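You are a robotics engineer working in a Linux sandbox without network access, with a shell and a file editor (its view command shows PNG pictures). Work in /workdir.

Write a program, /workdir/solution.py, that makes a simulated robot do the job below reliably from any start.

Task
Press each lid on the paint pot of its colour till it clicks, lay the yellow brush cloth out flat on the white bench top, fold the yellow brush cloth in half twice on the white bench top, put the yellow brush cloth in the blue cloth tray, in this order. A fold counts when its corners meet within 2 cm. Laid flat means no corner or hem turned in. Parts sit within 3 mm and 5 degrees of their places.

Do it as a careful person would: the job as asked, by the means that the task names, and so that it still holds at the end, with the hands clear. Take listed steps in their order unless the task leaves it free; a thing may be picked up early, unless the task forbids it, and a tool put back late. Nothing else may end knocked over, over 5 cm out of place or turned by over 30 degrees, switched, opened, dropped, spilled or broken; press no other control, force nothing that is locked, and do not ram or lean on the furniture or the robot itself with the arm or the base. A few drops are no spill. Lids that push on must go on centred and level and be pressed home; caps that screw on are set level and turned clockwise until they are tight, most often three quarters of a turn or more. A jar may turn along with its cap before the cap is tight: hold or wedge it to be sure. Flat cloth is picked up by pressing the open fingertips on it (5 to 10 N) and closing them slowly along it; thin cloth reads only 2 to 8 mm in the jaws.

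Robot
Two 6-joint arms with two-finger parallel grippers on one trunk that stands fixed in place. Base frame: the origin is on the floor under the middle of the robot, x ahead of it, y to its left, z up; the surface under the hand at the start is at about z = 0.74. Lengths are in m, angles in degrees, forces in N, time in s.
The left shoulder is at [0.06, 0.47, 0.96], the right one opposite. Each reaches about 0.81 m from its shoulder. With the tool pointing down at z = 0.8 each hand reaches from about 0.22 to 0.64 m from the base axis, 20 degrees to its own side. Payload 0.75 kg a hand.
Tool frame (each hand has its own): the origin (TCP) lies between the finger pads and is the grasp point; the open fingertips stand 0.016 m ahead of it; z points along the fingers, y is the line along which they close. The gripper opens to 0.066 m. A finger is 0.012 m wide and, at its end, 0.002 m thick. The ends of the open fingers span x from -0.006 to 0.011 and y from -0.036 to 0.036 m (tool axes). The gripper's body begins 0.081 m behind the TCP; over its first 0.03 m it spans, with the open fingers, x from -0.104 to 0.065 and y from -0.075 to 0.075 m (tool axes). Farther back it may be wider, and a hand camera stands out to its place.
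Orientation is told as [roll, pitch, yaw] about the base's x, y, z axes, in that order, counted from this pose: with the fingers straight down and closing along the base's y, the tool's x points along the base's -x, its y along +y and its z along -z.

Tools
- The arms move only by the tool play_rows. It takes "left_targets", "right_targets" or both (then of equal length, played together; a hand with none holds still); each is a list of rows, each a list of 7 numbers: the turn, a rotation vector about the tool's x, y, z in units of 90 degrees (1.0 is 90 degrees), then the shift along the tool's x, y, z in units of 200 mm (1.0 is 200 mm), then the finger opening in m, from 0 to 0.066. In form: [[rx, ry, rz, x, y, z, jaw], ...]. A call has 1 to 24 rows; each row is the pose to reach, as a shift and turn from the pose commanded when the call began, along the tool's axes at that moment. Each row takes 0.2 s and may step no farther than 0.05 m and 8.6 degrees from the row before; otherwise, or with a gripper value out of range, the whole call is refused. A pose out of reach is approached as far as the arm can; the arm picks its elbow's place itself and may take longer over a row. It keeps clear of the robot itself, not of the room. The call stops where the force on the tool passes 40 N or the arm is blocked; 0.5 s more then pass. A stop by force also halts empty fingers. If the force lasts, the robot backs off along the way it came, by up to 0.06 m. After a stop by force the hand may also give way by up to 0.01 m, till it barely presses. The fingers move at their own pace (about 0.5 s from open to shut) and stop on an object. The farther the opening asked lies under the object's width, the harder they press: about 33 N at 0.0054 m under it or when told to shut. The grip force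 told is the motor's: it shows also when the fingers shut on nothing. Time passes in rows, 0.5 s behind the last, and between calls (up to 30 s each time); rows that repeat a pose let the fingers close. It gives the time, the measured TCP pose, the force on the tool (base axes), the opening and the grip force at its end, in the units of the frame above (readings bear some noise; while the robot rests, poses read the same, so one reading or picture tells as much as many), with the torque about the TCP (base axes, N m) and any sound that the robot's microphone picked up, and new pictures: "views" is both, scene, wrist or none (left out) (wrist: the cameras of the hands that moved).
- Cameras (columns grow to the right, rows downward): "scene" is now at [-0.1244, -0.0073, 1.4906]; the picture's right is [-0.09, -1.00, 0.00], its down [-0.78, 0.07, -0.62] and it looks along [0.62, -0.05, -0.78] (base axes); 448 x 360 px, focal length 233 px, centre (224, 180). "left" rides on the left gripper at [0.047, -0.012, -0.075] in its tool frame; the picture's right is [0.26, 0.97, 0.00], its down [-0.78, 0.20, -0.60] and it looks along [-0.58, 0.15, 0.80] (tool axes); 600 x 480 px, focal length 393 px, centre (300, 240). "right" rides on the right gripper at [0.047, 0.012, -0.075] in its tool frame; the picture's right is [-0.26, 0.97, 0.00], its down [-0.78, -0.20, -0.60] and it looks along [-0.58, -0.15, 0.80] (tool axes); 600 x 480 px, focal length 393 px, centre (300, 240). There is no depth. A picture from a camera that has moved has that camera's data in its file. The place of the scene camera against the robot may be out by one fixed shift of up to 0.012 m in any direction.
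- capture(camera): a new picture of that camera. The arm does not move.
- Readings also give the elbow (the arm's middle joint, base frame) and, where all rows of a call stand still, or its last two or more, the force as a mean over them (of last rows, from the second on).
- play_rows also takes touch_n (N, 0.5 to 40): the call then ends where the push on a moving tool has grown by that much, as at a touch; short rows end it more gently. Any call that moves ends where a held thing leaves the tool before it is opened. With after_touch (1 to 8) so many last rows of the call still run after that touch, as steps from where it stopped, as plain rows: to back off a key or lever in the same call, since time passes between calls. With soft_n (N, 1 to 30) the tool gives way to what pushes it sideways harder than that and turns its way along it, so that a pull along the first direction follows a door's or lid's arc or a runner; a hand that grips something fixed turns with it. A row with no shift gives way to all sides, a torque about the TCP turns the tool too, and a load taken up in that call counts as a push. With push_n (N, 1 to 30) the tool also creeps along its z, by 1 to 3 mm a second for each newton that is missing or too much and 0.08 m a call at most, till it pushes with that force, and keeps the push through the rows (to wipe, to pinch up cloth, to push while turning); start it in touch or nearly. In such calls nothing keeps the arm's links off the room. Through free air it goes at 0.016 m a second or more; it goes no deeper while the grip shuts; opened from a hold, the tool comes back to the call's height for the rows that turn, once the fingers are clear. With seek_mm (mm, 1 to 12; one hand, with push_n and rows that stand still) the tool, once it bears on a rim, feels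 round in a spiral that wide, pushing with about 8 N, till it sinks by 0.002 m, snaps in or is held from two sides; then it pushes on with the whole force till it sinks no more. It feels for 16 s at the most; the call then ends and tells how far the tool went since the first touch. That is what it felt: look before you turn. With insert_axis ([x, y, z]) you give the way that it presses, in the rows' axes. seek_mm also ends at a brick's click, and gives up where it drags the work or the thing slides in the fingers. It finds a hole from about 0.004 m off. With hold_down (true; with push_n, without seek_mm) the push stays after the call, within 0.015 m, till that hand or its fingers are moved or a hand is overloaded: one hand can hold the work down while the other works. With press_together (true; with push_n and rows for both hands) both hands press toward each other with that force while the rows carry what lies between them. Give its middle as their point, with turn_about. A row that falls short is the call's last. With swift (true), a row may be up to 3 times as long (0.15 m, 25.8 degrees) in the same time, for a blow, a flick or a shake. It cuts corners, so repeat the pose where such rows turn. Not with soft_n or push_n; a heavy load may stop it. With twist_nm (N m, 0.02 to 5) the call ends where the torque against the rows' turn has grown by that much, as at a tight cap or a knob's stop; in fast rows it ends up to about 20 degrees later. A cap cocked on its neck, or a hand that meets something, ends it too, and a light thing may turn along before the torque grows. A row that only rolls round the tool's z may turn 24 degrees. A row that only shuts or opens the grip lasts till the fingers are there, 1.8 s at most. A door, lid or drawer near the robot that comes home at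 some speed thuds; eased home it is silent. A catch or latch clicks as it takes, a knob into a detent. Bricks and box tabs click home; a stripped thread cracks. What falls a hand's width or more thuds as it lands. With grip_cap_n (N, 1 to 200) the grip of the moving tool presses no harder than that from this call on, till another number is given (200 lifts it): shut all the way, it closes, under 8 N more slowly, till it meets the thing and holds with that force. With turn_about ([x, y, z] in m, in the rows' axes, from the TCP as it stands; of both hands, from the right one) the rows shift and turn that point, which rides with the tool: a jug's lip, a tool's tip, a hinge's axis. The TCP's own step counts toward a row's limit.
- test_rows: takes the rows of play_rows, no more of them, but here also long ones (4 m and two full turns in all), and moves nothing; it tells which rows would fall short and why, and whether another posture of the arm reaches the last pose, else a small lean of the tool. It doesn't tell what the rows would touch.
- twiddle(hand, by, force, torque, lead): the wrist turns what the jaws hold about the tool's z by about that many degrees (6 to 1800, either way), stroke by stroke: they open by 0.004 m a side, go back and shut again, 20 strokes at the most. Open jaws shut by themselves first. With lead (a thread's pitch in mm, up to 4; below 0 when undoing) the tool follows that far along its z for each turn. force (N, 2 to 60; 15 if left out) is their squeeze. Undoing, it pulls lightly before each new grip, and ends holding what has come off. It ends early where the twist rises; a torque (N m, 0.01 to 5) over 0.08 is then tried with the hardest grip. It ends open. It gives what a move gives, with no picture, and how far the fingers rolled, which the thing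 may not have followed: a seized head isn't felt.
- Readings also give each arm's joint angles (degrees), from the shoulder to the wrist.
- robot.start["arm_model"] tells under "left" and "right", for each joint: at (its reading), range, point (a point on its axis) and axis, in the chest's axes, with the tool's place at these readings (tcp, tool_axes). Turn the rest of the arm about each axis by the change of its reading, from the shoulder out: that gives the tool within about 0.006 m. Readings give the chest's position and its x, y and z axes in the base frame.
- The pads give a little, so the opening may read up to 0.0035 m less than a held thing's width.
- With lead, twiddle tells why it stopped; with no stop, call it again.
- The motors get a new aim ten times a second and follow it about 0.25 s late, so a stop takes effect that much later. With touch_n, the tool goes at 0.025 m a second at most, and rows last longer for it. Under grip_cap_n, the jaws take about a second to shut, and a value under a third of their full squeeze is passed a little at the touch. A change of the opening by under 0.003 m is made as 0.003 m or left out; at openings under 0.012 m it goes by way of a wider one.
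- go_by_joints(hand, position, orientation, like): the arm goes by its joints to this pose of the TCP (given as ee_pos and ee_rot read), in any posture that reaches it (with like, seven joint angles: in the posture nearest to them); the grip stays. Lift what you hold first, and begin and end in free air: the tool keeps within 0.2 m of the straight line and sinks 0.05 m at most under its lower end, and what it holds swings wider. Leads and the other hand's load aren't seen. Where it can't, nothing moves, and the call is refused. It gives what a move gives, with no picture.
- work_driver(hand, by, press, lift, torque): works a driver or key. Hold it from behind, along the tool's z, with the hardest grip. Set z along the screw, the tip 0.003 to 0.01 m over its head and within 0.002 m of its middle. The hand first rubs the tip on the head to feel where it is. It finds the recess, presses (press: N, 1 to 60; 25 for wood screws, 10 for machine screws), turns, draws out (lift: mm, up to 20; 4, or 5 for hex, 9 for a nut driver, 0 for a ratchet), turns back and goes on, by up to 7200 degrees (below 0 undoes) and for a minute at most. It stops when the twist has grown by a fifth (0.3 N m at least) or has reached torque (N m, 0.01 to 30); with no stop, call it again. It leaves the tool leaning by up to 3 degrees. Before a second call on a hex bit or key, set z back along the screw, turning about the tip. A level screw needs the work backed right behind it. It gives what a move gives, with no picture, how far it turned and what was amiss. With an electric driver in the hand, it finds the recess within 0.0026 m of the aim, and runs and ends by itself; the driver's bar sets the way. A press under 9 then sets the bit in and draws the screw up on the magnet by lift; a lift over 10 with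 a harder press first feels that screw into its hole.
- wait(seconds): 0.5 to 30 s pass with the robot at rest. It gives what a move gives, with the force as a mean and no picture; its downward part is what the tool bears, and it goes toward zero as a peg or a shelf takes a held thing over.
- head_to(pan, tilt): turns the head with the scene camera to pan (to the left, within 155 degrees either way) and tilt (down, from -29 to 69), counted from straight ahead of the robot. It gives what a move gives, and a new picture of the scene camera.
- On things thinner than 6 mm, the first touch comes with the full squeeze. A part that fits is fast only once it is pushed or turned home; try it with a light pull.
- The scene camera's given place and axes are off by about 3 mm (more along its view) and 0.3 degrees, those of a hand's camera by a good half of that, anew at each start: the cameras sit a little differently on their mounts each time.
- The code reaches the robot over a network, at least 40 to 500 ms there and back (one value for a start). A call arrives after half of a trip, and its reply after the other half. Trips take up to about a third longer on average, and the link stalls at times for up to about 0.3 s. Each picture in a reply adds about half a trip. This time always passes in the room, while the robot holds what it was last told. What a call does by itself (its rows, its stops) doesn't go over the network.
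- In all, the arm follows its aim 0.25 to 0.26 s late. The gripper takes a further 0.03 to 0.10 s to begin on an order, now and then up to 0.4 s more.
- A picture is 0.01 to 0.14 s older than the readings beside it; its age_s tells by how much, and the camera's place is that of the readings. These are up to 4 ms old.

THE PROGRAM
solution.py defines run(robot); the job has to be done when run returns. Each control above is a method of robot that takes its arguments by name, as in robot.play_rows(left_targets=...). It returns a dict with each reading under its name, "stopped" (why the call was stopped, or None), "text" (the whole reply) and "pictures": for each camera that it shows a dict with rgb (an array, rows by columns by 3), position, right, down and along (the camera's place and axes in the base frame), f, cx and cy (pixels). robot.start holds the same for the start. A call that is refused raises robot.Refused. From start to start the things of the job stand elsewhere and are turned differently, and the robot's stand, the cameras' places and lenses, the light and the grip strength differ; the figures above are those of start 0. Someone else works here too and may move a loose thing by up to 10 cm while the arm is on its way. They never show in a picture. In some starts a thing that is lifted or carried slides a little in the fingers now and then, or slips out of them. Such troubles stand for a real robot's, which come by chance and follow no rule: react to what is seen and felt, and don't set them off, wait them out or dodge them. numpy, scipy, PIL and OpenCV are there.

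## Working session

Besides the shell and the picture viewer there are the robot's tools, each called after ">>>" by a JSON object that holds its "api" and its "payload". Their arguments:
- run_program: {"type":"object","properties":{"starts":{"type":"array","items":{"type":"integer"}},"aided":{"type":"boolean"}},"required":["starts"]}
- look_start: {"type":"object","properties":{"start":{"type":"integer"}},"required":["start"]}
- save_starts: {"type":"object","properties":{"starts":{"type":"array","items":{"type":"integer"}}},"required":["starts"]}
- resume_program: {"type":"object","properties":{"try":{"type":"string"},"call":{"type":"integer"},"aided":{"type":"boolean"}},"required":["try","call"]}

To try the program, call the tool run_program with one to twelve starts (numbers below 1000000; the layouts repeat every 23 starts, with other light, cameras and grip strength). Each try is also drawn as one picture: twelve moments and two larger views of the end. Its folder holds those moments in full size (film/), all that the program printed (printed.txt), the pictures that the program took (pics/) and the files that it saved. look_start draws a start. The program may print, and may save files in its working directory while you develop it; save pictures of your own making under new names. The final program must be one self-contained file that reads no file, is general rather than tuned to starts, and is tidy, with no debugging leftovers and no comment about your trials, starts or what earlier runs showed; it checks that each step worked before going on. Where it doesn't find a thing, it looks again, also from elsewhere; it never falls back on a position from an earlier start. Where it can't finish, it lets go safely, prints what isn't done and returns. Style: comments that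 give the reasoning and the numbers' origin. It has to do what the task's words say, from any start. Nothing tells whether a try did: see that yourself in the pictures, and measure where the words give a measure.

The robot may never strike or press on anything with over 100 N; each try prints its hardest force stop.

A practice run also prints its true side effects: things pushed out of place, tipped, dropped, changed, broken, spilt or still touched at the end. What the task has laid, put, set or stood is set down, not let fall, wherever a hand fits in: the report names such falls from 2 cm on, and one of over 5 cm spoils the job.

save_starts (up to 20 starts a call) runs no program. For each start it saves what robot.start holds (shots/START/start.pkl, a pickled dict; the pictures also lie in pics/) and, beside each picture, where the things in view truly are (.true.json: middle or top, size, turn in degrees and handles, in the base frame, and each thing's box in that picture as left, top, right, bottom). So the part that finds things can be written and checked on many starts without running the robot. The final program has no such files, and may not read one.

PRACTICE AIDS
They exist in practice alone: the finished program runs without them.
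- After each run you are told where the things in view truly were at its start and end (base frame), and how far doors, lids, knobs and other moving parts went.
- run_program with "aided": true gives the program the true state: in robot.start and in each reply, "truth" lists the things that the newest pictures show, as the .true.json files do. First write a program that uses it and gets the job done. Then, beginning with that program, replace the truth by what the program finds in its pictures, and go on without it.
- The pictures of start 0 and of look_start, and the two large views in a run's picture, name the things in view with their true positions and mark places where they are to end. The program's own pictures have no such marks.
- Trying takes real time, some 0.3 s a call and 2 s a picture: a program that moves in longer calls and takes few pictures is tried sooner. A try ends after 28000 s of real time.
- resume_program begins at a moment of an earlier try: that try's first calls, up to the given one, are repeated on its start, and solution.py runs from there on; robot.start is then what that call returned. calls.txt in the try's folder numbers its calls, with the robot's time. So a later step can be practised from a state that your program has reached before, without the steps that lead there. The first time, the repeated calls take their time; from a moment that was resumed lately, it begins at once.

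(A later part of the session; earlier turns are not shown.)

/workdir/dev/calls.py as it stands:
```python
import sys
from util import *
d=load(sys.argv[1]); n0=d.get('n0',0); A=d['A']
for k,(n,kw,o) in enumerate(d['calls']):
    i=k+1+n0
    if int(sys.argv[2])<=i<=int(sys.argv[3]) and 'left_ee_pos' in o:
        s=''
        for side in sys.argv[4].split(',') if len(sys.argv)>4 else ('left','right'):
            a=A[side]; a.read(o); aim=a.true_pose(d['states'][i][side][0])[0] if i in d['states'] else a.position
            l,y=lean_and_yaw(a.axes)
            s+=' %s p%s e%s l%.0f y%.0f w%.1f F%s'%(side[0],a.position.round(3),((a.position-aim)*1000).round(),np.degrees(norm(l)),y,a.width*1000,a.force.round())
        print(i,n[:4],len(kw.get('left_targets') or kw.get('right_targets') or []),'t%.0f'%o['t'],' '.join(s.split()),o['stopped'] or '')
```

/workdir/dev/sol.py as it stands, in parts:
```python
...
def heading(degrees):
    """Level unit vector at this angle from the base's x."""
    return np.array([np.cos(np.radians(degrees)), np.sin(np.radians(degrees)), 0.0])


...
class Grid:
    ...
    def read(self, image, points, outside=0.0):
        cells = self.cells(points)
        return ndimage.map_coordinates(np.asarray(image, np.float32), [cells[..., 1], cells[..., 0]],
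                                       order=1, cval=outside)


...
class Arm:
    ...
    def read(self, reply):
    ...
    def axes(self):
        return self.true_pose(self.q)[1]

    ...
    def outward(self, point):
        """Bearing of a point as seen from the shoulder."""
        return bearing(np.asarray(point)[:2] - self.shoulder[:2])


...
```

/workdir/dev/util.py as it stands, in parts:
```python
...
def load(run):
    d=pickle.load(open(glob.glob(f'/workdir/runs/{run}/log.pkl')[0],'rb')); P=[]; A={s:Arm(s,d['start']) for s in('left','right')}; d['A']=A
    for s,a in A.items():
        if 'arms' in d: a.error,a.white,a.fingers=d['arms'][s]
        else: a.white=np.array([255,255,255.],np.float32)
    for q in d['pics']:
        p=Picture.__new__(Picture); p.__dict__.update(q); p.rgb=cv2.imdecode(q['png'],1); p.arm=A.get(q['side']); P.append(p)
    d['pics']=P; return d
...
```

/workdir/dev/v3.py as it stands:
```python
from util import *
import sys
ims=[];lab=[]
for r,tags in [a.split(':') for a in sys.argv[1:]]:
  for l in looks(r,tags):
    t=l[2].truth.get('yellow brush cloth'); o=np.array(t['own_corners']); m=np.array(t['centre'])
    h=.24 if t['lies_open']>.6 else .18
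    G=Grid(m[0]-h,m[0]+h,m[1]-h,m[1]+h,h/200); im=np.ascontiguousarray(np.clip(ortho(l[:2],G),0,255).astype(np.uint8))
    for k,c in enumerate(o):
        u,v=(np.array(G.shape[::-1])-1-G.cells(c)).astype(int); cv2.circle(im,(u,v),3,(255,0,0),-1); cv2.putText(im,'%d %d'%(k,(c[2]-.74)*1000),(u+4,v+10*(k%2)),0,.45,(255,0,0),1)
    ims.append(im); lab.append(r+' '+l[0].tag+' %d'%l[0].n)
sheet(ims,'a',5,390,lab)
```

View /workdir/dev/a.png

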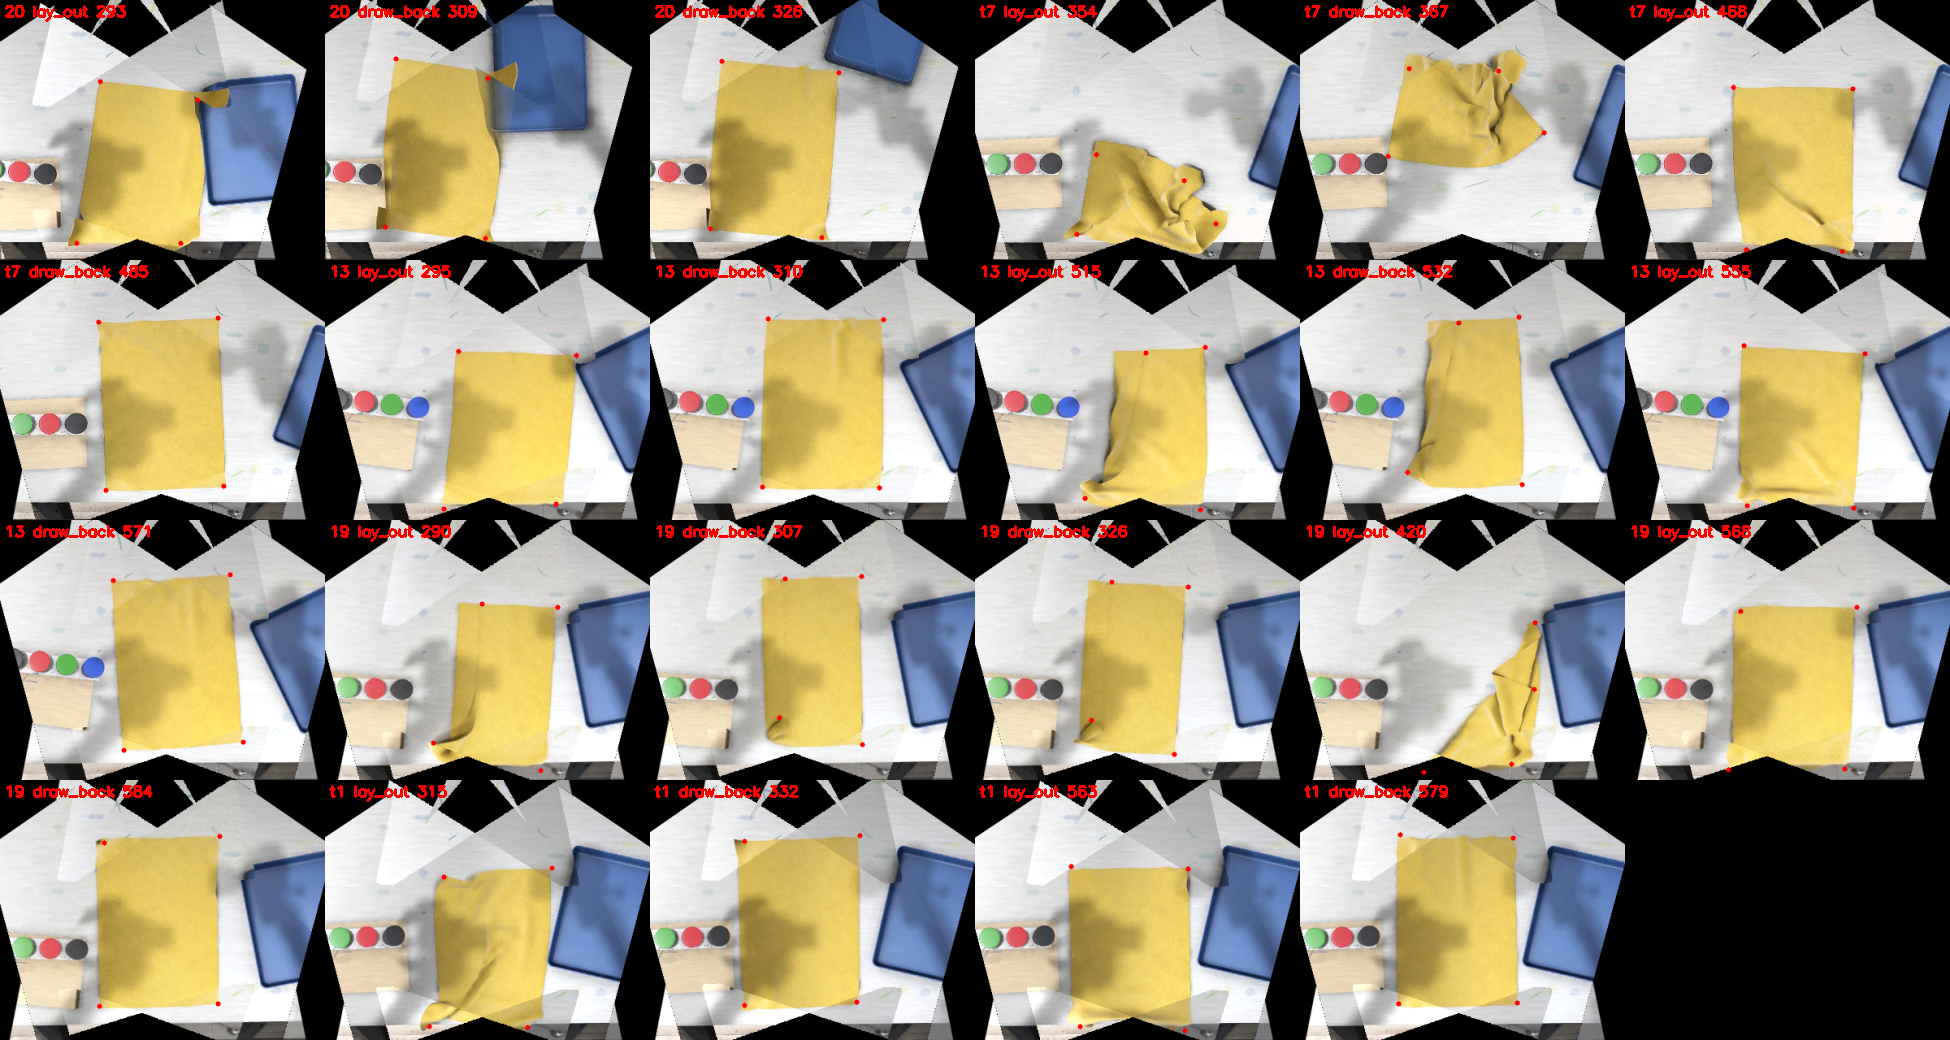

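```bash
cd /workdir/dev; sed -i "s/a.split(':') for a/a.split(':',1) for a/" v3.py; python3 v3.py "027_start1:fold_across:" "027_start13:fold_across:" "027_start17:fold_across:" "027_start20:fold_across:|fold_along:.*" "027_start7:fold_across:|fold_along:.*" "027_start8:fold_across:" 027_start19:fold_across:
```

```text
Traceback (most recent call last):
  File "/workdir/dev/v3.py", line 5, in <module>
    for l in looks(r,tags):
             ~~~~~^^^^^^^^
  File "/workdir/dev/util.py", line 35, in looks
    P=load(run)['pics']
      ~~~~^^^^^
  File "/workdir/dev/util.py", line 7, in load
    d=pickle.load(open(glob.glob(f'/workdir/runs/{run}/log.pkl')[0],'rb')); P=[]; A={s:Arm(s,d['start']) for s in('left','right')}; d['A']=A
                       ~~~~~~~~~~~~~~~~~~~~~~~~~~~~~~~~~~~~~~~~~^^^
IndexError: list index out of range
```

View /workdir/dev/a.png

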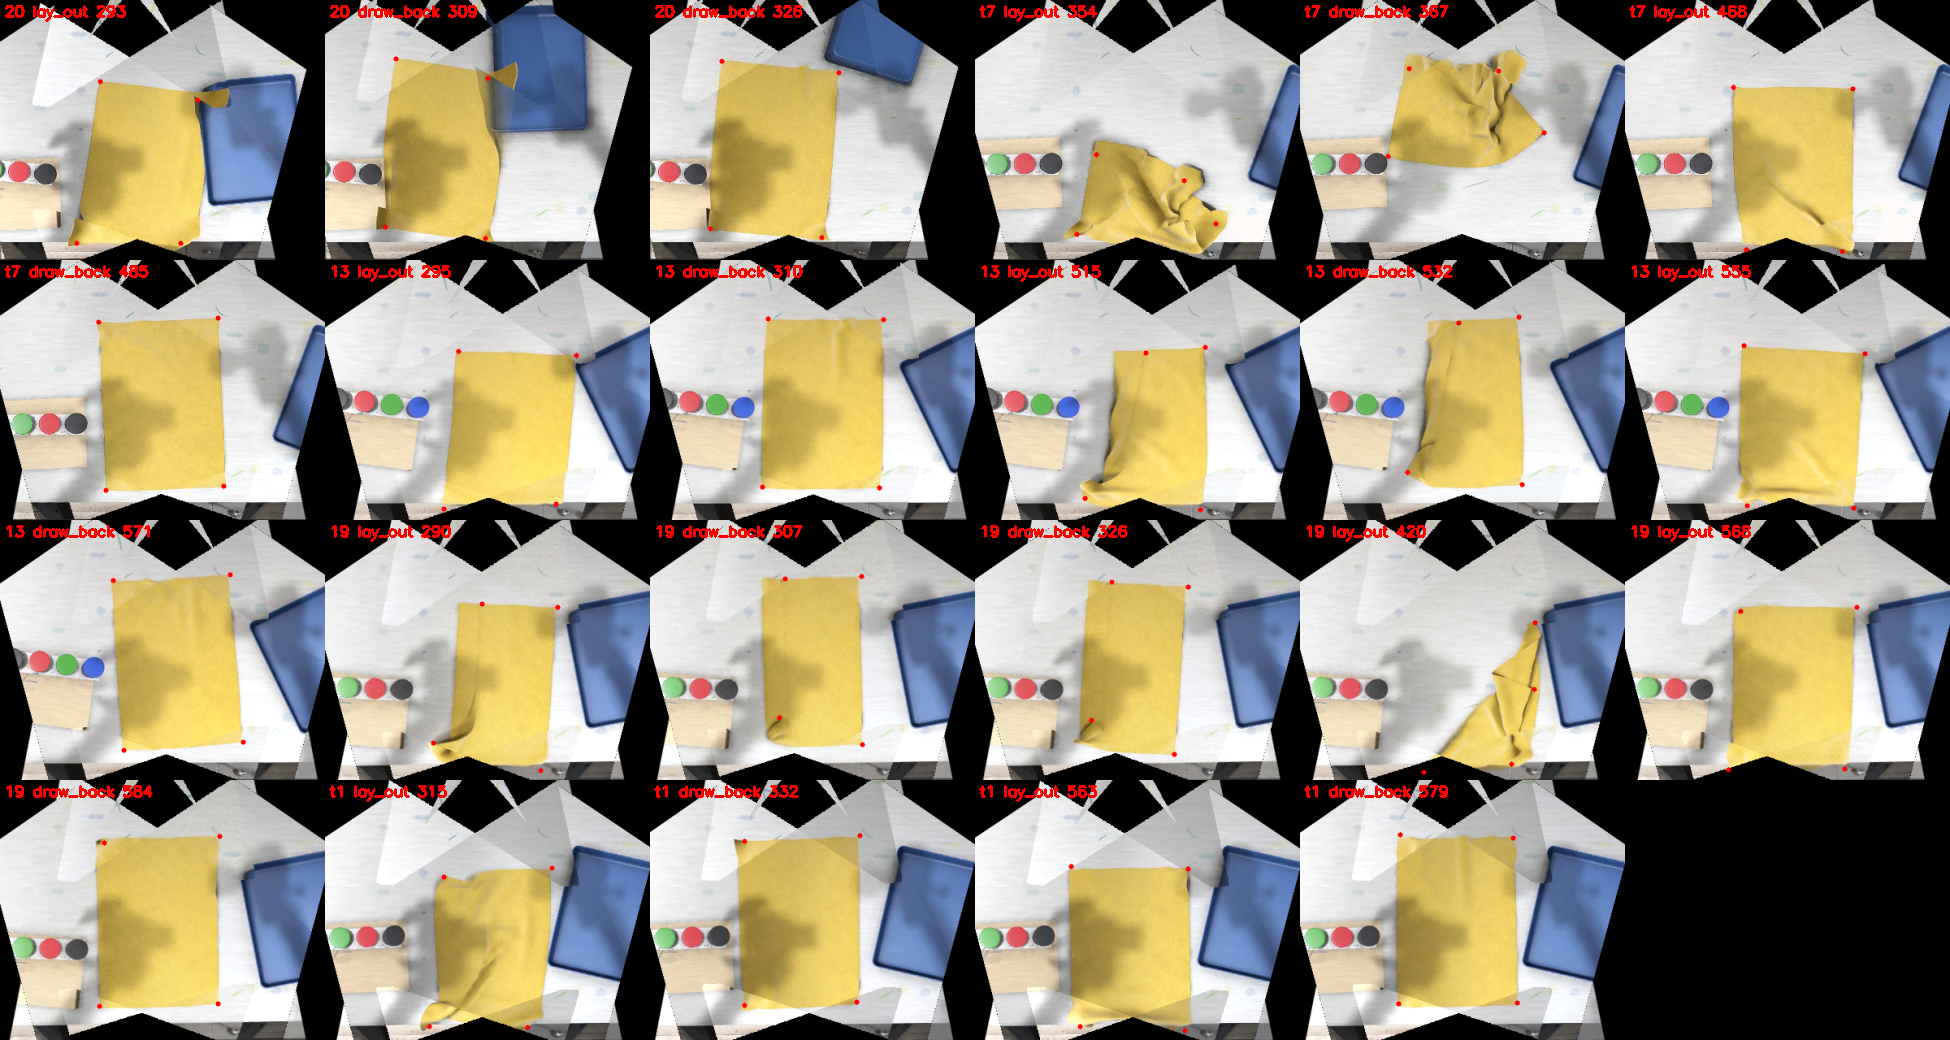

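```bash
cd /workdir/dev; ls ../runs/027*/log.pkl; python3 v3.py "027_start1:fold_across:" "027_start13:fold_across:" "027_start20:fold_across:|fold_along:.*" "027_start7:fold_across:|fold_along:.*" 027_start19:fold_across: && echo ok
```

```text
../runs/027_start1/log.pkl
../runs/027_start13/log.pkl
../runs/027_start19/log.pkl
../runs/027_start20/log.pkl
../runs/027_start7/log.pkl
ok
```

View /workdir/dev/a.png

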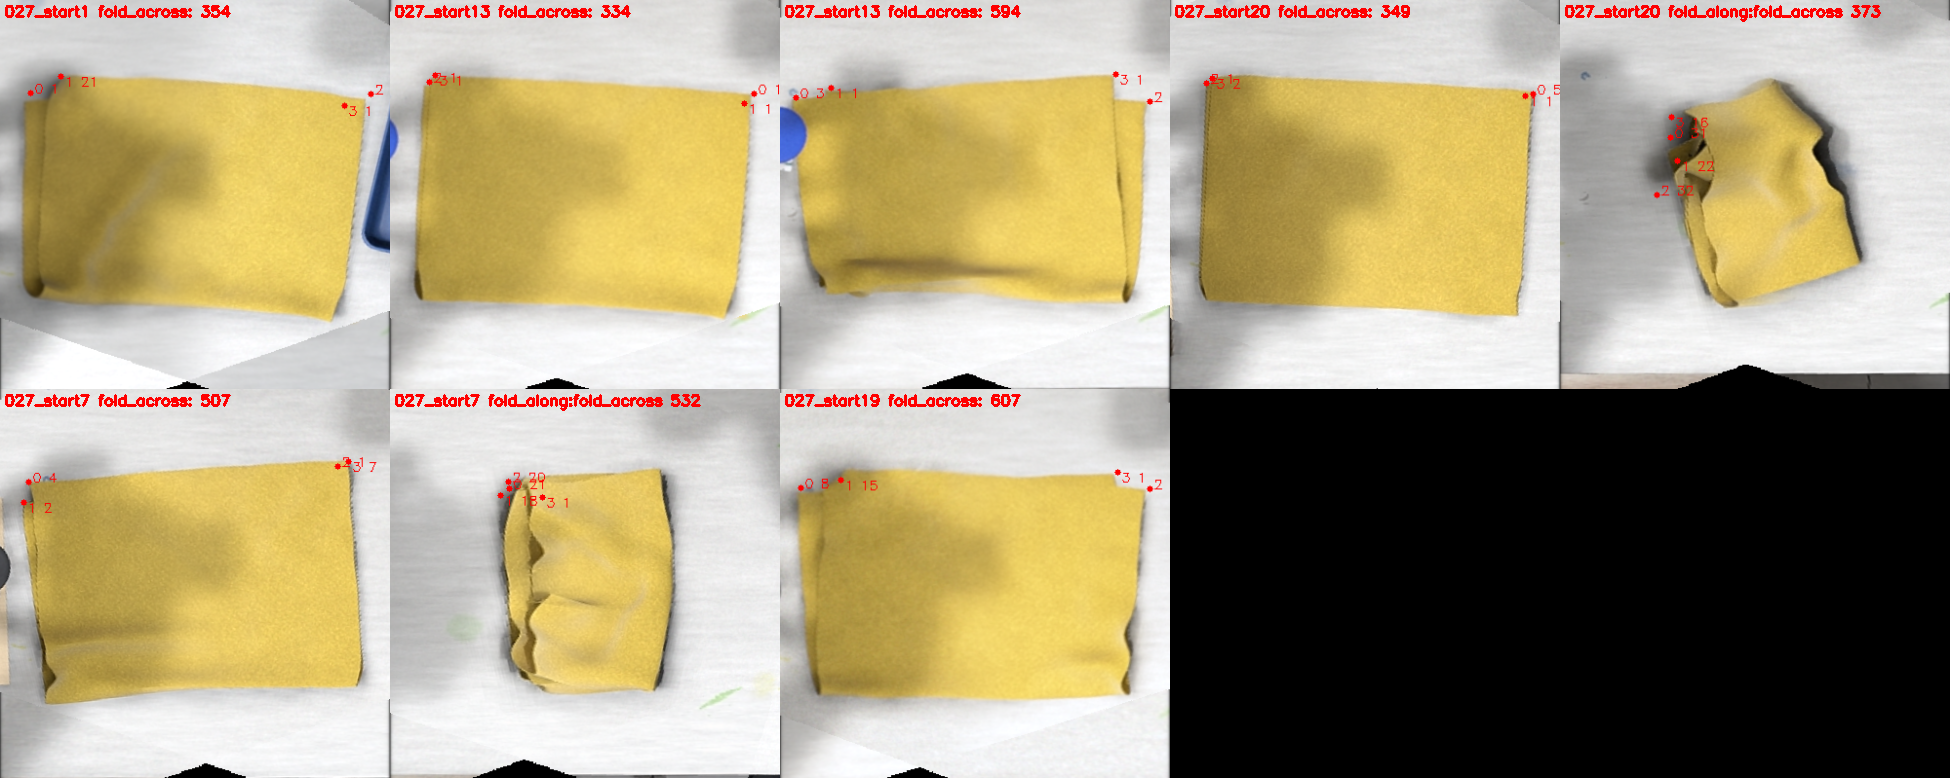

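```bash
cd /workdir/dev; RE="OUT (spread|put)|SETBACK|TAIL|PINCH (pick|hold|take)|TRAY|LAY" N=120 ./sm 027 1 7 8 13 17 19 20 10 16 21 3 4 | sed 's/ open / /; s/top 0\.[0-9]*//' | cut -c1-118
```

```text
== 1
214 460s TRAY [ 0.4586 -0.3765] left -0.230 yaw -13 2 true [0.461, -0.383] -0.242 -13 0.21 d [ 98 124 203 49 221 90
221 470s spread: share 0.18 [190 157] yaw 11 0100 0.21 d [ 98 124 203 49 221 90] 
228 495s PINCH pick_up [0]
228 495s SETBACK the cloth isn't in the fingers still_held<pick_up<spread<do_cloth<_run_code
238 510s TRAY [ 0.4585 -0.3762] left -0.229 yaw -13 2 true [0.461, -0.383] -0.242 -13 0.24 d [104 136 209 61 240 89
245 519s spread:put_down share 0.21 [194 168] yaw 19 0100 0.24 d [104 136 209 61 240 89] 
250 539s PINCH pick_up [3.9]
263 573s TAIL left 0.268 w 3.9 0.9
282 616s TAIL right 0.431 w 1.2 1.4
300 663s PINCH hold_short_side [3.2]
303 672s LAY w [1.2, 3.2]
317 701s spread:lay_out share 0.83 [415 302] yaw -4 0011 0.84 d [370 269 398 242 493 425] 
334 744s spread:draw_back share 0.99 [421 304] yaw 2 1111 FLAT 1 d [405 284 410 277 506 483] 
342 770s LAY w [2.3, 2.5]
380 844s SETBACK a fold hasn't come out even check_fold<fold_along<do_cloth<_run_code<_run_module_as_main
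390 860s TRAY [ 0.4586 -0.3762] left -0.229 yaw -13 2 true [0.461, -0.383] -0.242 -13 0.28 d [ 79 31 168 266 99 190
397 870s spread:put_down share 0.25 [172 264] yaw -11 0010 0.28 d [ 79 31 168 266 99 190] 
405 894s PINCH pick_up [6.9]
418 931s TAIL left 0.205 w 6.7 3.0
435 1017s TAIL right 0.335 w 3.0 1.8
455 1070s TAIL left 0.460 w 1.8 0.2
466 1096s TAIL left 0.470 w 1.8 0.0
467 1099s SETBACK the hanging corner escapes the fingers hold_diagonal<spread<do_cloth<_run_code<_run_module_as_main
480 1125s TRAY [ 0.4586 -0.3764] left -0.230 yaw -13 2 true [0.461, -0.383] -0.242 -13 0.21 d [ 96 158 212 62 234 1
487 1135s spread:put_down share 0.17 [177 177] yaw -35 1000 0.21 d [ 96 158 212 62 234 115] 
494 1160s PINCH pick_up [3]
507 1194s TAIL right 0.306 w 2.8 1.8
529 1244s TAIL left 0.434 w 1.8 1.8
548 1290s PINCH hold_short_side [3]
551 1299s LAY w [1.8, 2.5]
565 1328s spread:lay_out share 0.91 [400 302] yaw 0 0111 0.94 d [395 258 398 287 490 471] 
581 1369s spread:draw_back share 0.99 [423 298] yaw 0 1111 FLAT 1 d [416 291 407 278 504 496] 
590 1397s LAY w [2.5, 2.8]
== 7
230 452s TRAY [ 0.4528 -0.5072] left -0.346 yaw -21 2 true [0.453, -0.508] -0.353 -21 0.25 d [105 128 213 36 226 10
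237 460s spread: share 0.23 [199 185] yaw 16 0001 0.25 d [105 128 213 36 226 105] 
244 481s PINCH pick_up [3]
257 510s TAIL left 0.418 w 3.0 0.0
268 536s TAIL left 0.420 w 3.0 2.2
286 582s TAIL right 0.401 w 2.2 1.9
306 628s TAIL left 0.441 w 1.8 0.0
317 652s TAIL left 0.457 w 1.3 1.0
339 699s PINCH hold_short_side [1.8]
342 708s LAY w [0.8, 1.8]
356 734s spread:lay_out share 0.56 [246 396] yaw -7 0010 0.55 d [225 203 344 132 296 340] 
369 760s spread:draw_back share 0.66 [285 382] yaw 2 1010 0.66 d [220 221 387 188 343 366] 
369 760s SETBACK the cloth doesn't lie flat spread<do_cloth<_run_code<_run_module_as_main
379 774s TRAY [ 0.4527 -0.5074] left -0.346 yaw -20 2 true [0.453, -0.508] -0.353 -21 0.66 d [220 221 387 188 343 3
386 782s spread:put_down share 0.66 [286 382] yaw 2 1010 0.66 d [220 221 387 188 343 366] 
391 803s PINCH pick_up [2.1]
404 833s TAIL left 0.426 w 2.1 0.0
415 855s TAIL left 0.422 w 2.1 1.6
433 940s TAIL right 0.421 w 1.8 1.8
453 983s PINCH hold_short_side [2.2]
456 991s LAY w [1.6, 2.2]
470 1018s spread:lay_out share 0.91 [415 300] yaw -0 1011 0.93 d [402 237 401 295 484 477] 
487 1056s spread:draw_back share 1.00 [420 302] yaw 2 1111 FLAT 1 d [414 289 413 293 507 505] 
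495 1083s LAY w [3.4, 2.9]
543 1166s TRAY [ 0.4529 -0.5074] left -0.346 yaw -21 2 true [0.453, -0.508] -0.353 -21 0.26 d [10 14 40 38 6 43] to
563 1204s TRAY [ 0.4529 -0.5074] left -0.346 yaw -21 2 true [0.453, -0.508] -0.353 -21 0.27 d [26 9 9 31 25 14] top
== 8
213 431s TRAY [ 0.43 -0.3435] left -0.193 yaw 15 2 true [0.435, -0.346] -0.201 15 0.28 d [102 99 181 68 201 89] top
225 458s TRAY [ 0.4384 -0.3816] left -0.230 yaw 15 2 true [0.444, -0.384] -0.239 15 0.28 d [102 99 181 68 201 89] t
232 467s spread: share 0.26 [220 179] yaw 16 0111 0.28 d [102 99 181 68 201 89] 
239 490s PINCH pick_up [1.6]
252 520s TAIL left 0.443 w 1.6 1.6
271 569s PINCH hold_short_side [2.9]
274 577s LAY w [1.6, 2.9]
288 606s spread:lay_out share 0.89 [401 320] yaw -3 0011 0.91 d [386 253 335 267 455 433] 
303 645s spread:draw_back share 0.99 [422 296] yaw 1 1111 FLAT 1 d [410 283 398 278 511 472] 
312 677s LAY w [2.6, 2.9]
350 750s SETBACK a fold hasn't come out even check_fold<fold_along<do_cloth<_run_code<_run_module_as_main
360 764s TRAY [ 0.4384 -0.3817] left -0.230 yaw 15 2 true [0.444, -0.384] -0.239 15 0.32 d [161 252 93 23 94 172] t
367 773s spread:put_down share 0.28 [184 255] yaw 5 0010 0.32 d [161 252 93 23 94 172] 
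372 791s PINCH pick_up [2.9]
385 822s TAIL left 0.265 w 2.9 1.9
404 860s TAIL right 0.319 w 1.9 1.0
424 904s TAIL left 0.449 w 1.0 0.0
435 928s TAIL left 0.440 w 1.0 0.3
436 931s SETBACK the hanging corner escapes the fingers hold_diagonal<spread<do_cloth<_run_code<_run_module_as_main
449 957s TRAY [ 0.4384 -0.3815] left -0.230 yaw 15 2 true [0.444, -0.384] -0.239 15 0.31 d [146 96 201 41 239 107] 
== 13
235 496s TRAY [ 0.4527 -0.464 ] left -0.295 yaw 26 2 true [0.452, -0.467] -0.304 26 0.24 d [117 111 167 71 224 81] 
242 505s spread: share 0.23 [204 171] yaw 10 0100 0.24 d [117 111 167 71 224 81] 
248 528s PINCH pick_up [1.8]
261 560s TAIL left 0.441 w 1.5 1.8
280 615s PINCH hold_short_side [2.9]
283 625s LAY w [1.5, 2.9]
297 655s spread:lay_out share 0.88 [397 298] yaw -5 1111 0.92 d [372 277 391 290 499 450] 
312 696s spread:draw_back share 0.99 [425 300] yaw -1 1111 FLAT 0.98 d [415 288 413 284 508 498] 
322 731s LAY w [2.7, 2.7]
364 810s SETBACK a fold hasn't come out even check_fold<fold_along<do_cloth<_run_code<_run_module_as_main
374 826s TRAY [ 0.4528 -0.464 ] left -0.295 yaw 26 2 true [0.452, -0.467] -0.304 26 0.3 d [150 238 108 20 118 145] 
381 836s spread:put_down share 0.28 [171 246] yaw 18 0011 0.3 d [150 238 108 20 118 145] 
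388 863s PINCH pick_up [3.5]
401 896s TAIL left 0.391 w 3.5 0.0
412 920s TAIL left 0.388 w 3.4 1.8
430 966s TAIL right 0.307 w 1.8 1.1
450 1057s TAIL left 0.346 w 1.5 0.0
461 1081s TAIL left 0.322 w 1.3 1.7
479 1127s TAIL right 0.425 w 1.7 1.5
500 1179s PINCH hold_short_side [2.2]
503 1188s LAY w [1.7, 2.2]
517 1217s spread:lay_out share 0.74 [394 308] yaw 0 0111 0.8 d [388 288 400 148 409 476] 
534 1259s spread:draw_back share 0.80 [420 284] yaw 0 1111 0.83 d [390 285 412 150 429 471] 
540 1281s PINCH take_near_end [1.7, 2.5]
543 1290s LAY w [1.5, 2.5]
557 1318s spread:lay_out share 0.89 [394 299] yaw -2 0111 0.92 d [395 264 383 298 483 474] 
573 1359s spread:draw_back share 0.99 [424 298] yaw 4 1111 FLAT 1 d [418 296 414 289 511 506] 
582 1390s LAY w [3.6, 2.4]
== 17
256 501s TRAY [ 0.4143 -0.4064] left -0.272 yaw 7 2 true [0.418, -0.404] -0.276 7 0.24 d [117 111 167 71 224 81] to
263 510s spread: share 0.22 [205 169] yaw 10 0100 0.24 d [117 111 167 71 224 81] 
269 532s PINCH pick_up [2.1]
283 563s TAIL left 0.444 w 2.1 1.8
301 610s PINCH hold_short_side [2.1]
304 619s LAY w [1.8, 2.1]
318 648s spread:lay_out share 0.93 [407 309] yaw -2 1011 0.97 d [409 277 403 293 507 484] 
332 688s spread:draw_back share 0.99 [424 295] yaw -0 1011 1 d [413 286 414 289 511 496] 
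350 737s spread:draw_back share 0.98 [424 296] yaw -0 1111 FLAT 1 d [414 288 414 285 510 497] 
360 766s LAY w [2.4, 2.4]
401 841s SETBACK a fold hasn't come out even check_fold<fold_along<do_cloth<_run_code<_run_module_as_main
411 855s TRAY [ 0.4133 -0.4065] left -0.272 yaw 7 2 true [0.418, -0.404] -0.276 7 0.26 d [73 39 18 51 35 23] 
418 864s spread:put_down share 0.24 [227 151] yaw 21 1100 0.26 d [73 39 18 51 35 23] 
424 888s PINCH pick_up [4.6]
439 922s TAIL left 0.188 w 4.2 1.4
458 961s TAIL right 0.437 w 1.4 1.8
== 19
228 479s TRAY [ 0.4498 -0.4124] left -0.270 yaw 11 2 true [0.448, -0.418] -0.283 10 0.24 d [117 111 167 71 224 81] 
235 488s spread: share 0.22 [205 168] yaw 11 0100 0.24 d [117 111 167 71 224 81] 
243 518s PINCH pick_up [1.6]
256 550s TAIL left 0.453 w 1.6 1.6
275 601s PINCH hold_short_side [2.1]
278 610s LAY w [1.6, 2.1]
292 639s spread:lay_out share 0.77 [400 292] yaw -3 0111 0.81 d [405 273 362 187 454 434] 
309 684s spread:draw_back share 0.79 [418 241] yaw 1 0111 0.82 d [414 214 343 189 403 451] 
328 737s spread:draw_back share 0.80 [419 250] yaw -4 1111 0.82 d [414 222 344 189 406 452] 
328 737s SETBACK the cloth doesn't lie flat spread<do_cloth<_run_code<_run_module_as_main
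338 753s TRAY [ 0.4497 -0.4125] left -0.270 yaw 11 2 true [0.448, -0.418] -0.283 10 0.82 d [414 222 344 189 406 452
345 762s spread:put_down share 0.80 [420 249] yaw -5 1111 0.82 d [414 222 344 189 406 452] 
350 780s PINCH pick_up [7.8]
364 814s TAIL right 0.437 w 8.1 1.8
384 861s TAIL left 0.429 w 1.8 1.3
405 909s PINCH hold_short_side [2.9]
408 917s LAY w [1.3, 2.9]
422 946s spread:lay_out share 0.33 [412 198] yaw -36 0000 0.42 d [354 217 343 165 460 194] 
422 946s SETBACK the cloth doesn't lie flat spread<do_cloth<_run_code<_run_module_as_main
432 961s TRAY [ 0.4499 -0.4125] left -0.270 yaw 11 2 true [0.448, -0.418] -0.283 10 0.42 d [354 217 343 165 460 194
439 970s spread:put_down share 0.33 [400 197] yaw -35 0000 0.42 d [354 217 343 165 460 194] 
446 1002s PINCH pick_up [2.9]
459 1068s TAIL left 0.281 w 2.9 1.8
462 1077s SETBACK the cloth isn't in the fingers still_held<hand_over<hold_diagonal<spread<do_cloth
475 1100s TRAY [ 0.4493 -0.4126] left -0.270 yaw 11 2 true [0.448, -0.418] -0.283 10 0.2 d [135 32 139 66 165 106] 
482 1109s spread:put_down share 0.17 [241 132] yaw 35 0001 0.2 d [135 32 139 66 165 106] 
488 1129s PINCH pick_up [3.9]
501 1159s TAIL left 0.382 w 3.6 0.0
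512 1184s TAIL left 0.381 w 3.6 1.8
532 1230s TAIL right 0.422 w 1.8 0.8
553 1284s PINCH hold_short_side [2.1]
556 1293s LAY w [1.8, 2.1]
570 1321s spread:lay_out share 0.92 [406 303] yaw -2 0111 0.99 d [392 286 401 286 510 466] 
586 1361s spread:draw_back share 1.00 [422 305] yaw 1 1111 FLAT 1 d [401 285 413 292 512 486] 
595 1392s LAY w [2.3, 2.6]
== 20
231 434s TRAY [ 0.4487 -0.3011] left -0.170 yaw 5 2 true [0.447, -0.302] -0.178 5 0.21 d [108 98 179 86 203 113] to
238 446s spread: share 0.18 [193 149] yaw 6 0110 0.21 d [108 98 179 86 203 113] 
245 468s PINCH pick_up [2]
258 503s TAIL left 0.455 w 1.8 2.0
278 548s PINCH hold_short_side [3.4]
281 556s LAY w [2.1, 3.4]
295 583s spread:lay_out share 0.91 [457 319] yaw -11 0010 0.92 d [361 259 403 250 464 444] 
311 622s spread:draw_back share 0.92 [450 305] yaw -7 0110 0.92 d [397 248 415 238 448 495] 
328 669s spread:draw_back share 1.00 [432 304] yaw -4 1111 FLAT 1 d [409 274 414 288 497 500] 
337 700s LAY w [2.3, 2.3]
375 765s SETBACK a fold hasn't come out even check_fold<fold_along<do_cloth<_run_code<_run_module_as_main
385 781s TRAY [ 0.7491 -0.2547] left -0.102 yaw -17 2 true [0.752, -0.256] -0.107 -17 0.23 d [25 38 75 24 55 42] to
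398 809s TRAY [ 0.7274 -0.3231] left -0.178 yaw -12 2 true [0.726, -0.324] -0.183 -13 0.23 d [25 38 75 24 55 42] to
405 817s spread:put_down share 0.20 [186 155] yaw 16 1100 0.23 d [25 38 75 24 55 42] 
411 837s PINCH pick_up [6.8]
424 866s TAIL left 0.163 w 6.2 2.0
441 904s TAIL right 0.313 w 1.7 1.7
461 991s TAIL left 0.436 w 1.7 0.6
472 1014s TAIL left 0.423 w 1.7 0.0
473 1017s SETBACK the hanging corner escapes the fingers hold_diagonal<spread<do_cloth<_run_code<_run_module_as_main
486 1042s TRAY [ 0.727 -0.3231] left -0.178 yaw -12 2 true [0.726, -0.324] -0.183 -13 0.3 d [113 195 86 159 82 271]
493 1050s spread:put_down share 0.26 [248 196] yaw -45 0000 0.3 d [113 195 86 159 82 271] 
498 1067s PINCH pick_up [6.1]
511 1100s TAIL left 0.201 w 4.3 2.5
528 1139s TAIL right 0.389 w 2.3 1.7
550 1188s TAIL left 0.427 w 1.7 0.0
561 1211s TAIL left 0.391 w 1.7 0.0
562 1214s SETBACK the hanging corner escapes the fingers hold_diagonal<spread<do_cloth<_run_code<_run_module_as_main
575 1240s TRAY [ 0.7272 -0.323 ] left -0.178 yaw -12 2 true [0.726, -0.324] -0.183 -13 0.25 d [245 128 184 44 143 2
582 1248s spread:put_down share 0.21 [261 167] yaw -31 0000 0.25 d [245 128 184 44 143 289] 
587 1265s PINCH pick_up [4.6]
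597 1286s SETBACK the cloth hangs too low take_tail<take_tail<hold_diagonal<spread<do_cloth
611 1311s TRAY [ 0.727 -0.3233] left -0.178 yaw -12 2 true [0.726, -0.324] -0.183 -13 0.26 d [165 137 93 67 32 230]
618 1320s spread:put_down share 0.22 [257 165] yaw -14 0000 0.26 d [165 137 93 67 32 230] 
625 1339s PINCH pick_up [4.8]
634 1357s SETBACK the hanging cloth isn't seen meeting_point<take_tail<take_tail<hold_diagonal<spread
647 1382s TRAY [ 0.7272 -0.3231] left -0.177 yaw -12 2 true [0.726, -0.324] -0.183 -13 0.23 d [191 130 123 84 91 24
654 1390s spread:put_down share 0.19 [260 154] yaw -2 0100 0.23 d [191 130 123 84 91 249] 
== 10
== 16
== 21
== 3
== 4
```

```bash
cd /workdir/dev; cat v7.py; cat > an9.py <<'E'
from util import *
import sys
for r in sys.argv[1:]:
    d=load(r); P=d['pics']; C=d['calls']
    for i in range(1,len(P)):
        p,q=P[i-1],P[i]
        if q.tag=='tail' and p.tag=='tail' and (i+1==len(P) or P[i+1].n>q.n+2) and p.side==q.side:
            a=d['A'][q.side]; h=d['A']['left' if q.side=='right' else 'right']
            # closing call: first later call whose rows end with jaw 0
            n=next((k for k in range(q.n,min(q.n+7,len(C))) if C[k][0]=='play_rows' and C[k][1].get(q.side+'_targets',[[1]*7])[-1][6]==0),None)
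            if n is None: continue
            t=q.truth.get('yellow brush cloth')
            if not t: continue
            o=np.array(t['own_corners']); c=o[o[:,2].argmin()]
            h.read(C[q.n-2][2]); h0=h.position; a.read(C[n][2]); h.read(C[n][2]); c=c+h.position-h0
            w=heading(a.outward(c)); e=c-a.position
            print(r[-2:],q.n,q.side,'w %.1f'%(a.width*1e3),'corner in tool',(a.axes.T@e*1000).round(),'2nd lowest',round(1000*(np.sort(o[:,2])[1]-o[:,2].min())))
E
python3 an9.py 027_start1 027_start7 027_start13 027_start19 027_start20
```

```text
from util import *
import sys
d=load(sys.argv[1]); a,b=int(sys.argv[2]),int(sys.argv[3]); ims=[];lab=[]
for p in d['pics']:
    if a<=p.n<=b and p.tag=='tail':
        im=p.rgb.copy(); r=lowest_ray(p)
        if r is not None: cv2.circle(im,tuple(p.pixels(p.position+r).astype(int).tolist()),8,(255,0,0),2)
        t=p.truth.get('yellow brush cloth')
        if t:
            for c in np.array(t['own_corners']): cv2.circle(im,tuple(p.pixels(c).astype(int).clip(-999,9999).tolist()),5,(0,0,255),-1)
            print(p.n,sorted(t['own_corners'],key=lambda c:c[2])[:2])
        ims.append(im); lab.append(p.n)
sheet(ims[:15],'a',5,380,lab)
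t1 260 left w 0.9 corner in tool [ 27.   1. -20.] 2nd lowest 35Traceback (most recent call last):
  File "/workdir/dev/an9.py", line 15, in <module>
    h.read(C[q.n-2][2]); h0=h.position; a.read(C[n][2]); h.read(C[n][2]); c=c+h.position-h0
    ~~~~~~^^^^^^^^^^^^^
  File "/workdir/dev/sol.py", line 360, in read
    told = np.radians(reply[key + "joint angles"])[JOINTS]
                      ~~~~~^^^^^^^^^^^^^^^^^^^^^^
KeyError: 'left_joint angles'
```

```bash
cd /workdir/dev; sed -i "s/h.read(C\[q.n-2\]\[2\])/h.read(next(C[k][2] for k in range(q.n-1,0,-1) if 'left_ee_pos' in C[k][2]))/" an9.py; python3 an9.py 027_start1 027_start7 027_start13 027_start19 027_start20
```

```text
t1 260 left w 0.9 corner in tool [ 27.   1. -20.] 2nd lowest 35
t1 279 right w 1.4 corner in tool [ 30. -13. -24.] 2nd lowest 97
t1 415 left w 3.0 corner in tool [-28.  31. -52.] 2nd lowest 19
t1 432 right w 1.8 corner in tool [-17.  -8. -35.] 2nd lowest 42
t1 458 left w 0.0 corner in tool [ 30.  12. -19.] 2nd lowest 112
t1 504 right w 1.8 corner in tool [108. 164. 245.] 2nd lowest 50
t1 526 left w 1.8 corner in tool [-207.  -58.  362.] 2nd lowest 94
t7 254 left w 0.0 corner in tool [ 31.   1. -27.] 2nd lowest 71
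t7 265 left w 2.2 corner in tool [ 40.  -2. -18.] 2nd lowest 60
t7 283 right w 1.9 corner in tool [ 36.  -2. -27.] 2nd lowest 120
t7 303 left w 0.0 corner in tool [ 35.  -5. -27.] 2nd lowest 108
t7 309 left w 1.0 corner in tool [ 30.  27. -49.] 2nd lowest 111
t7 314 left w 1.0 corner in tool [ 42.  -2. -19.] 2nd lowest 112
t7 401 left w 0.0 corner in tool [-16.  -1. -35.] 2nd lowest 63
t7 407 left w 1.6 corner in tool [ 46.  -1. -21.] 2nd lowest 62
t7 412 left w 1.6 corner in tool [-16.  -0. -36.] 2nd lowest 64
t7 430 right w 1.8 corner in tool [ -5.   6. -19.] 2nd lowest 111
13 258 left w 1.8 corner in tool [ 36.  -1. -19.] 2nd lowest 57
13 398 left w 0.0 corner in tool [ 33.   6. -21.] 2nd lowest 14
13 409 left w 1.8 corner in tool [ 44.  -6. -12.] 2nd lowest 21
13 427 right w 1.1 corner in tool [ 28. -13.  -8.] 2nd lowest 24
13 447 left w 0.0 corner in tool [ 30.   1. -20.] 2nd lowest 41
13 453 left w 1.7 corner in tool [ 77. -14. -33.] 2nd lowest 39
13 458 left w 1.7 corner in tool [ 49.  -0. -12.] 2nd lowest 45
13 476 right w 1.5 corner in tool [ 34.  -6. -27.] 2nd lowest 107
19 253 left w 1.6 corner in tool [ 30.  -1. -19.] 2nd lowest 67
19 361 right w 1.8 corner in tool [ 39. -15. -31.] 2nd lowest 58
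19 381 left w 1.3 corner in tool [ 31.  -4. -20.] 2nd lowest 116
19 456 left w 1.8 corner in tool [-14.  -5. -29.] 2nd lowest 129
19 498 left w 0.0 corner in tool [-10.  -1. -26.] 2nd lowest 126
19 504 left w 1.8 corner in tool [31. 49. 24.] 2nd lowest 127
19 509 left w 1.8 corner in tool [-12.  -1. -28.] 2nd lowest 138
19 529 right w 0.8 corner in tool [243. 109. 138.] 2nd lowest 125
20 255 left w 2.0 corner in tool [ 30.   4. -26.] 2nd lowest 69
20 421 left w 2.0 corner in tool [ -51.  -23. -123.] 2nd lowest 34
20 438 right w 1.7 corner in tool [ 35.  -4. -23.] 2nd lowest 55
20 458 left w 0.6 corner in tool [-14.  -2. -28.] 2nd lowest 124
20 464 left w 0.0 corner in tool [ 42. -42.  21.] 2nd lowest 124
20 469 left w 0.0 corner in tool [-16.  -1. -31.] 2nd lowest 116
20 508 left w 2.5 corner in tool [-22. -32.  22.] 2nd lowest 10
20 525 right w 1.7 corner in tool [ -5.   0. -21.] 2nd lowest 91
20 553 left w 0.0 corner in tool [ 76. -63. -96.] 2nd lowest 107
```

```bash
cd /workdir/dev; python3 calls.py 027_start7 398 405 | cut -c1-200;  python3 calls.py 027_start7 251 258 | cut -c1-200; python3 v7.py 027_start7 250 412 >/dev/null
```

```text
398 play 10 t826 l p[0.346 0.134 0.888] e[-82. -40. -2.] l68 y-49 w65.9 F[ 2. 0. -1.] r p[ 0.451 -0.031 1.303] e[ 1. -1. -1.] l63 y48 w2.1 F[-2. -2. -4.] 
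400 play 9 t829 l p[ 0.458 -0.009 0.858] e[ 112. -142. -32.] l80 y-50 w65.9 F[-0. 1. 0.] r p[ 0.451 -0.031 1.304] e[ 1. -1. -1.] l63 y48 w2.1 F[-1. -2. -4.] 
401 play 5 t831 l p[ 0.458 -0.009 0.859] e[ 112. -142. -31.] l80 y-50 w65.9 F[-1. 1. 1.] r p[ 0.451 -0.029 1.258] e[ 1. 1. -46.] l63 y48 w2.1 F[ 1. 0. -0.] 
402 play 3 t833 l p[ 0.458 -0.009 0.859] e[-1. 1. 1.] l80 y-50 w0.0 F[-1. 1. 0.] r p[ 0.451 -0.029 1.258] e[ 1. 1. -46.] l63 y48 w2.1 F[1. 1. 0.] 
403 play 10 t836 l p[0.332 0.119 0.914] e[-126. 129. 57.] l68 y-52 w65.9 F[-0. -1. -1.] r p[ 0.451 -0.029 1.258] e[ 1. 1. -2.] l63 y48 w2.1 F[2. 1. 0.] 
404 play 4 t838 l p[0.332 0.119 0.914] e[-126. 129. 57.] l68 y-52 w65.9 F[-0. -1. -1.] r p[ 0.449 -0.032 1.311] e[-1. -2. 51.] l64 y48 w2.1 F[-4. -5. -6.] 
251 play 8 t500 l p[0.437 0.205 0.891] e[-1. -0. 1.] l68 y-74 w65.8 F[-0. 0. -0.] r p[ 0.45 -0.033 1.297] e[ 0. -3. 1.] l61 y48 w3.0 F[-3. -4. -6.] 
253 play 10 t503 l p[0.359 0.16 0.891] e[0. 0. 1.] l68 y-46 w65.8 F[-0. 0. 0.] r p[ 0.45 -0.032 1.297] e[ 0. -2. 1.] l61 y48 w3.0 F[-4. -4. -5.] 
255 play 9 t506 l p[0.48 0.008 0.862] e[-0. 1. 0.] l80 y-48 w65.8 F[-0. 1. -0.] r p[ 0.45 -0.032 1.298] e[ 0. -2. 2.] l61 y48 w3.0 F[-2. -5. -4.] 
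256 play 5 t508 l p[0.48 0.007 0.862] e[-0. 1. 0.] l80 y-48 w65.8 F[-1. 0. -0.] r p[ 0.451 -0.029 1.25 ] e[ 1. 1. -2.] l61 y48 w3.0 F[4. 4. 4.] 
257 play 3 t510 l p[0.48 0.008 0.862] e[0. 1. 0.] l80 y-48 w0.0 F[-0. 0. 0.] r p[ 0.451 -0.029 1.25 ] e[ 1. 1. -2.] l61 y48 w3.0 F[3. 4. 3.] 
258 play 10 t513 l p[0.333 0.121 0.913] e[ 0. 1. -2.] l68 y-52 w65.9 F[ 1. -1. -2.] r p[ 0.451 -0.029 1.25 ] e[ 1. 1. -2.] l61 y48 w3.0 F[2. 1. 0.] 
```

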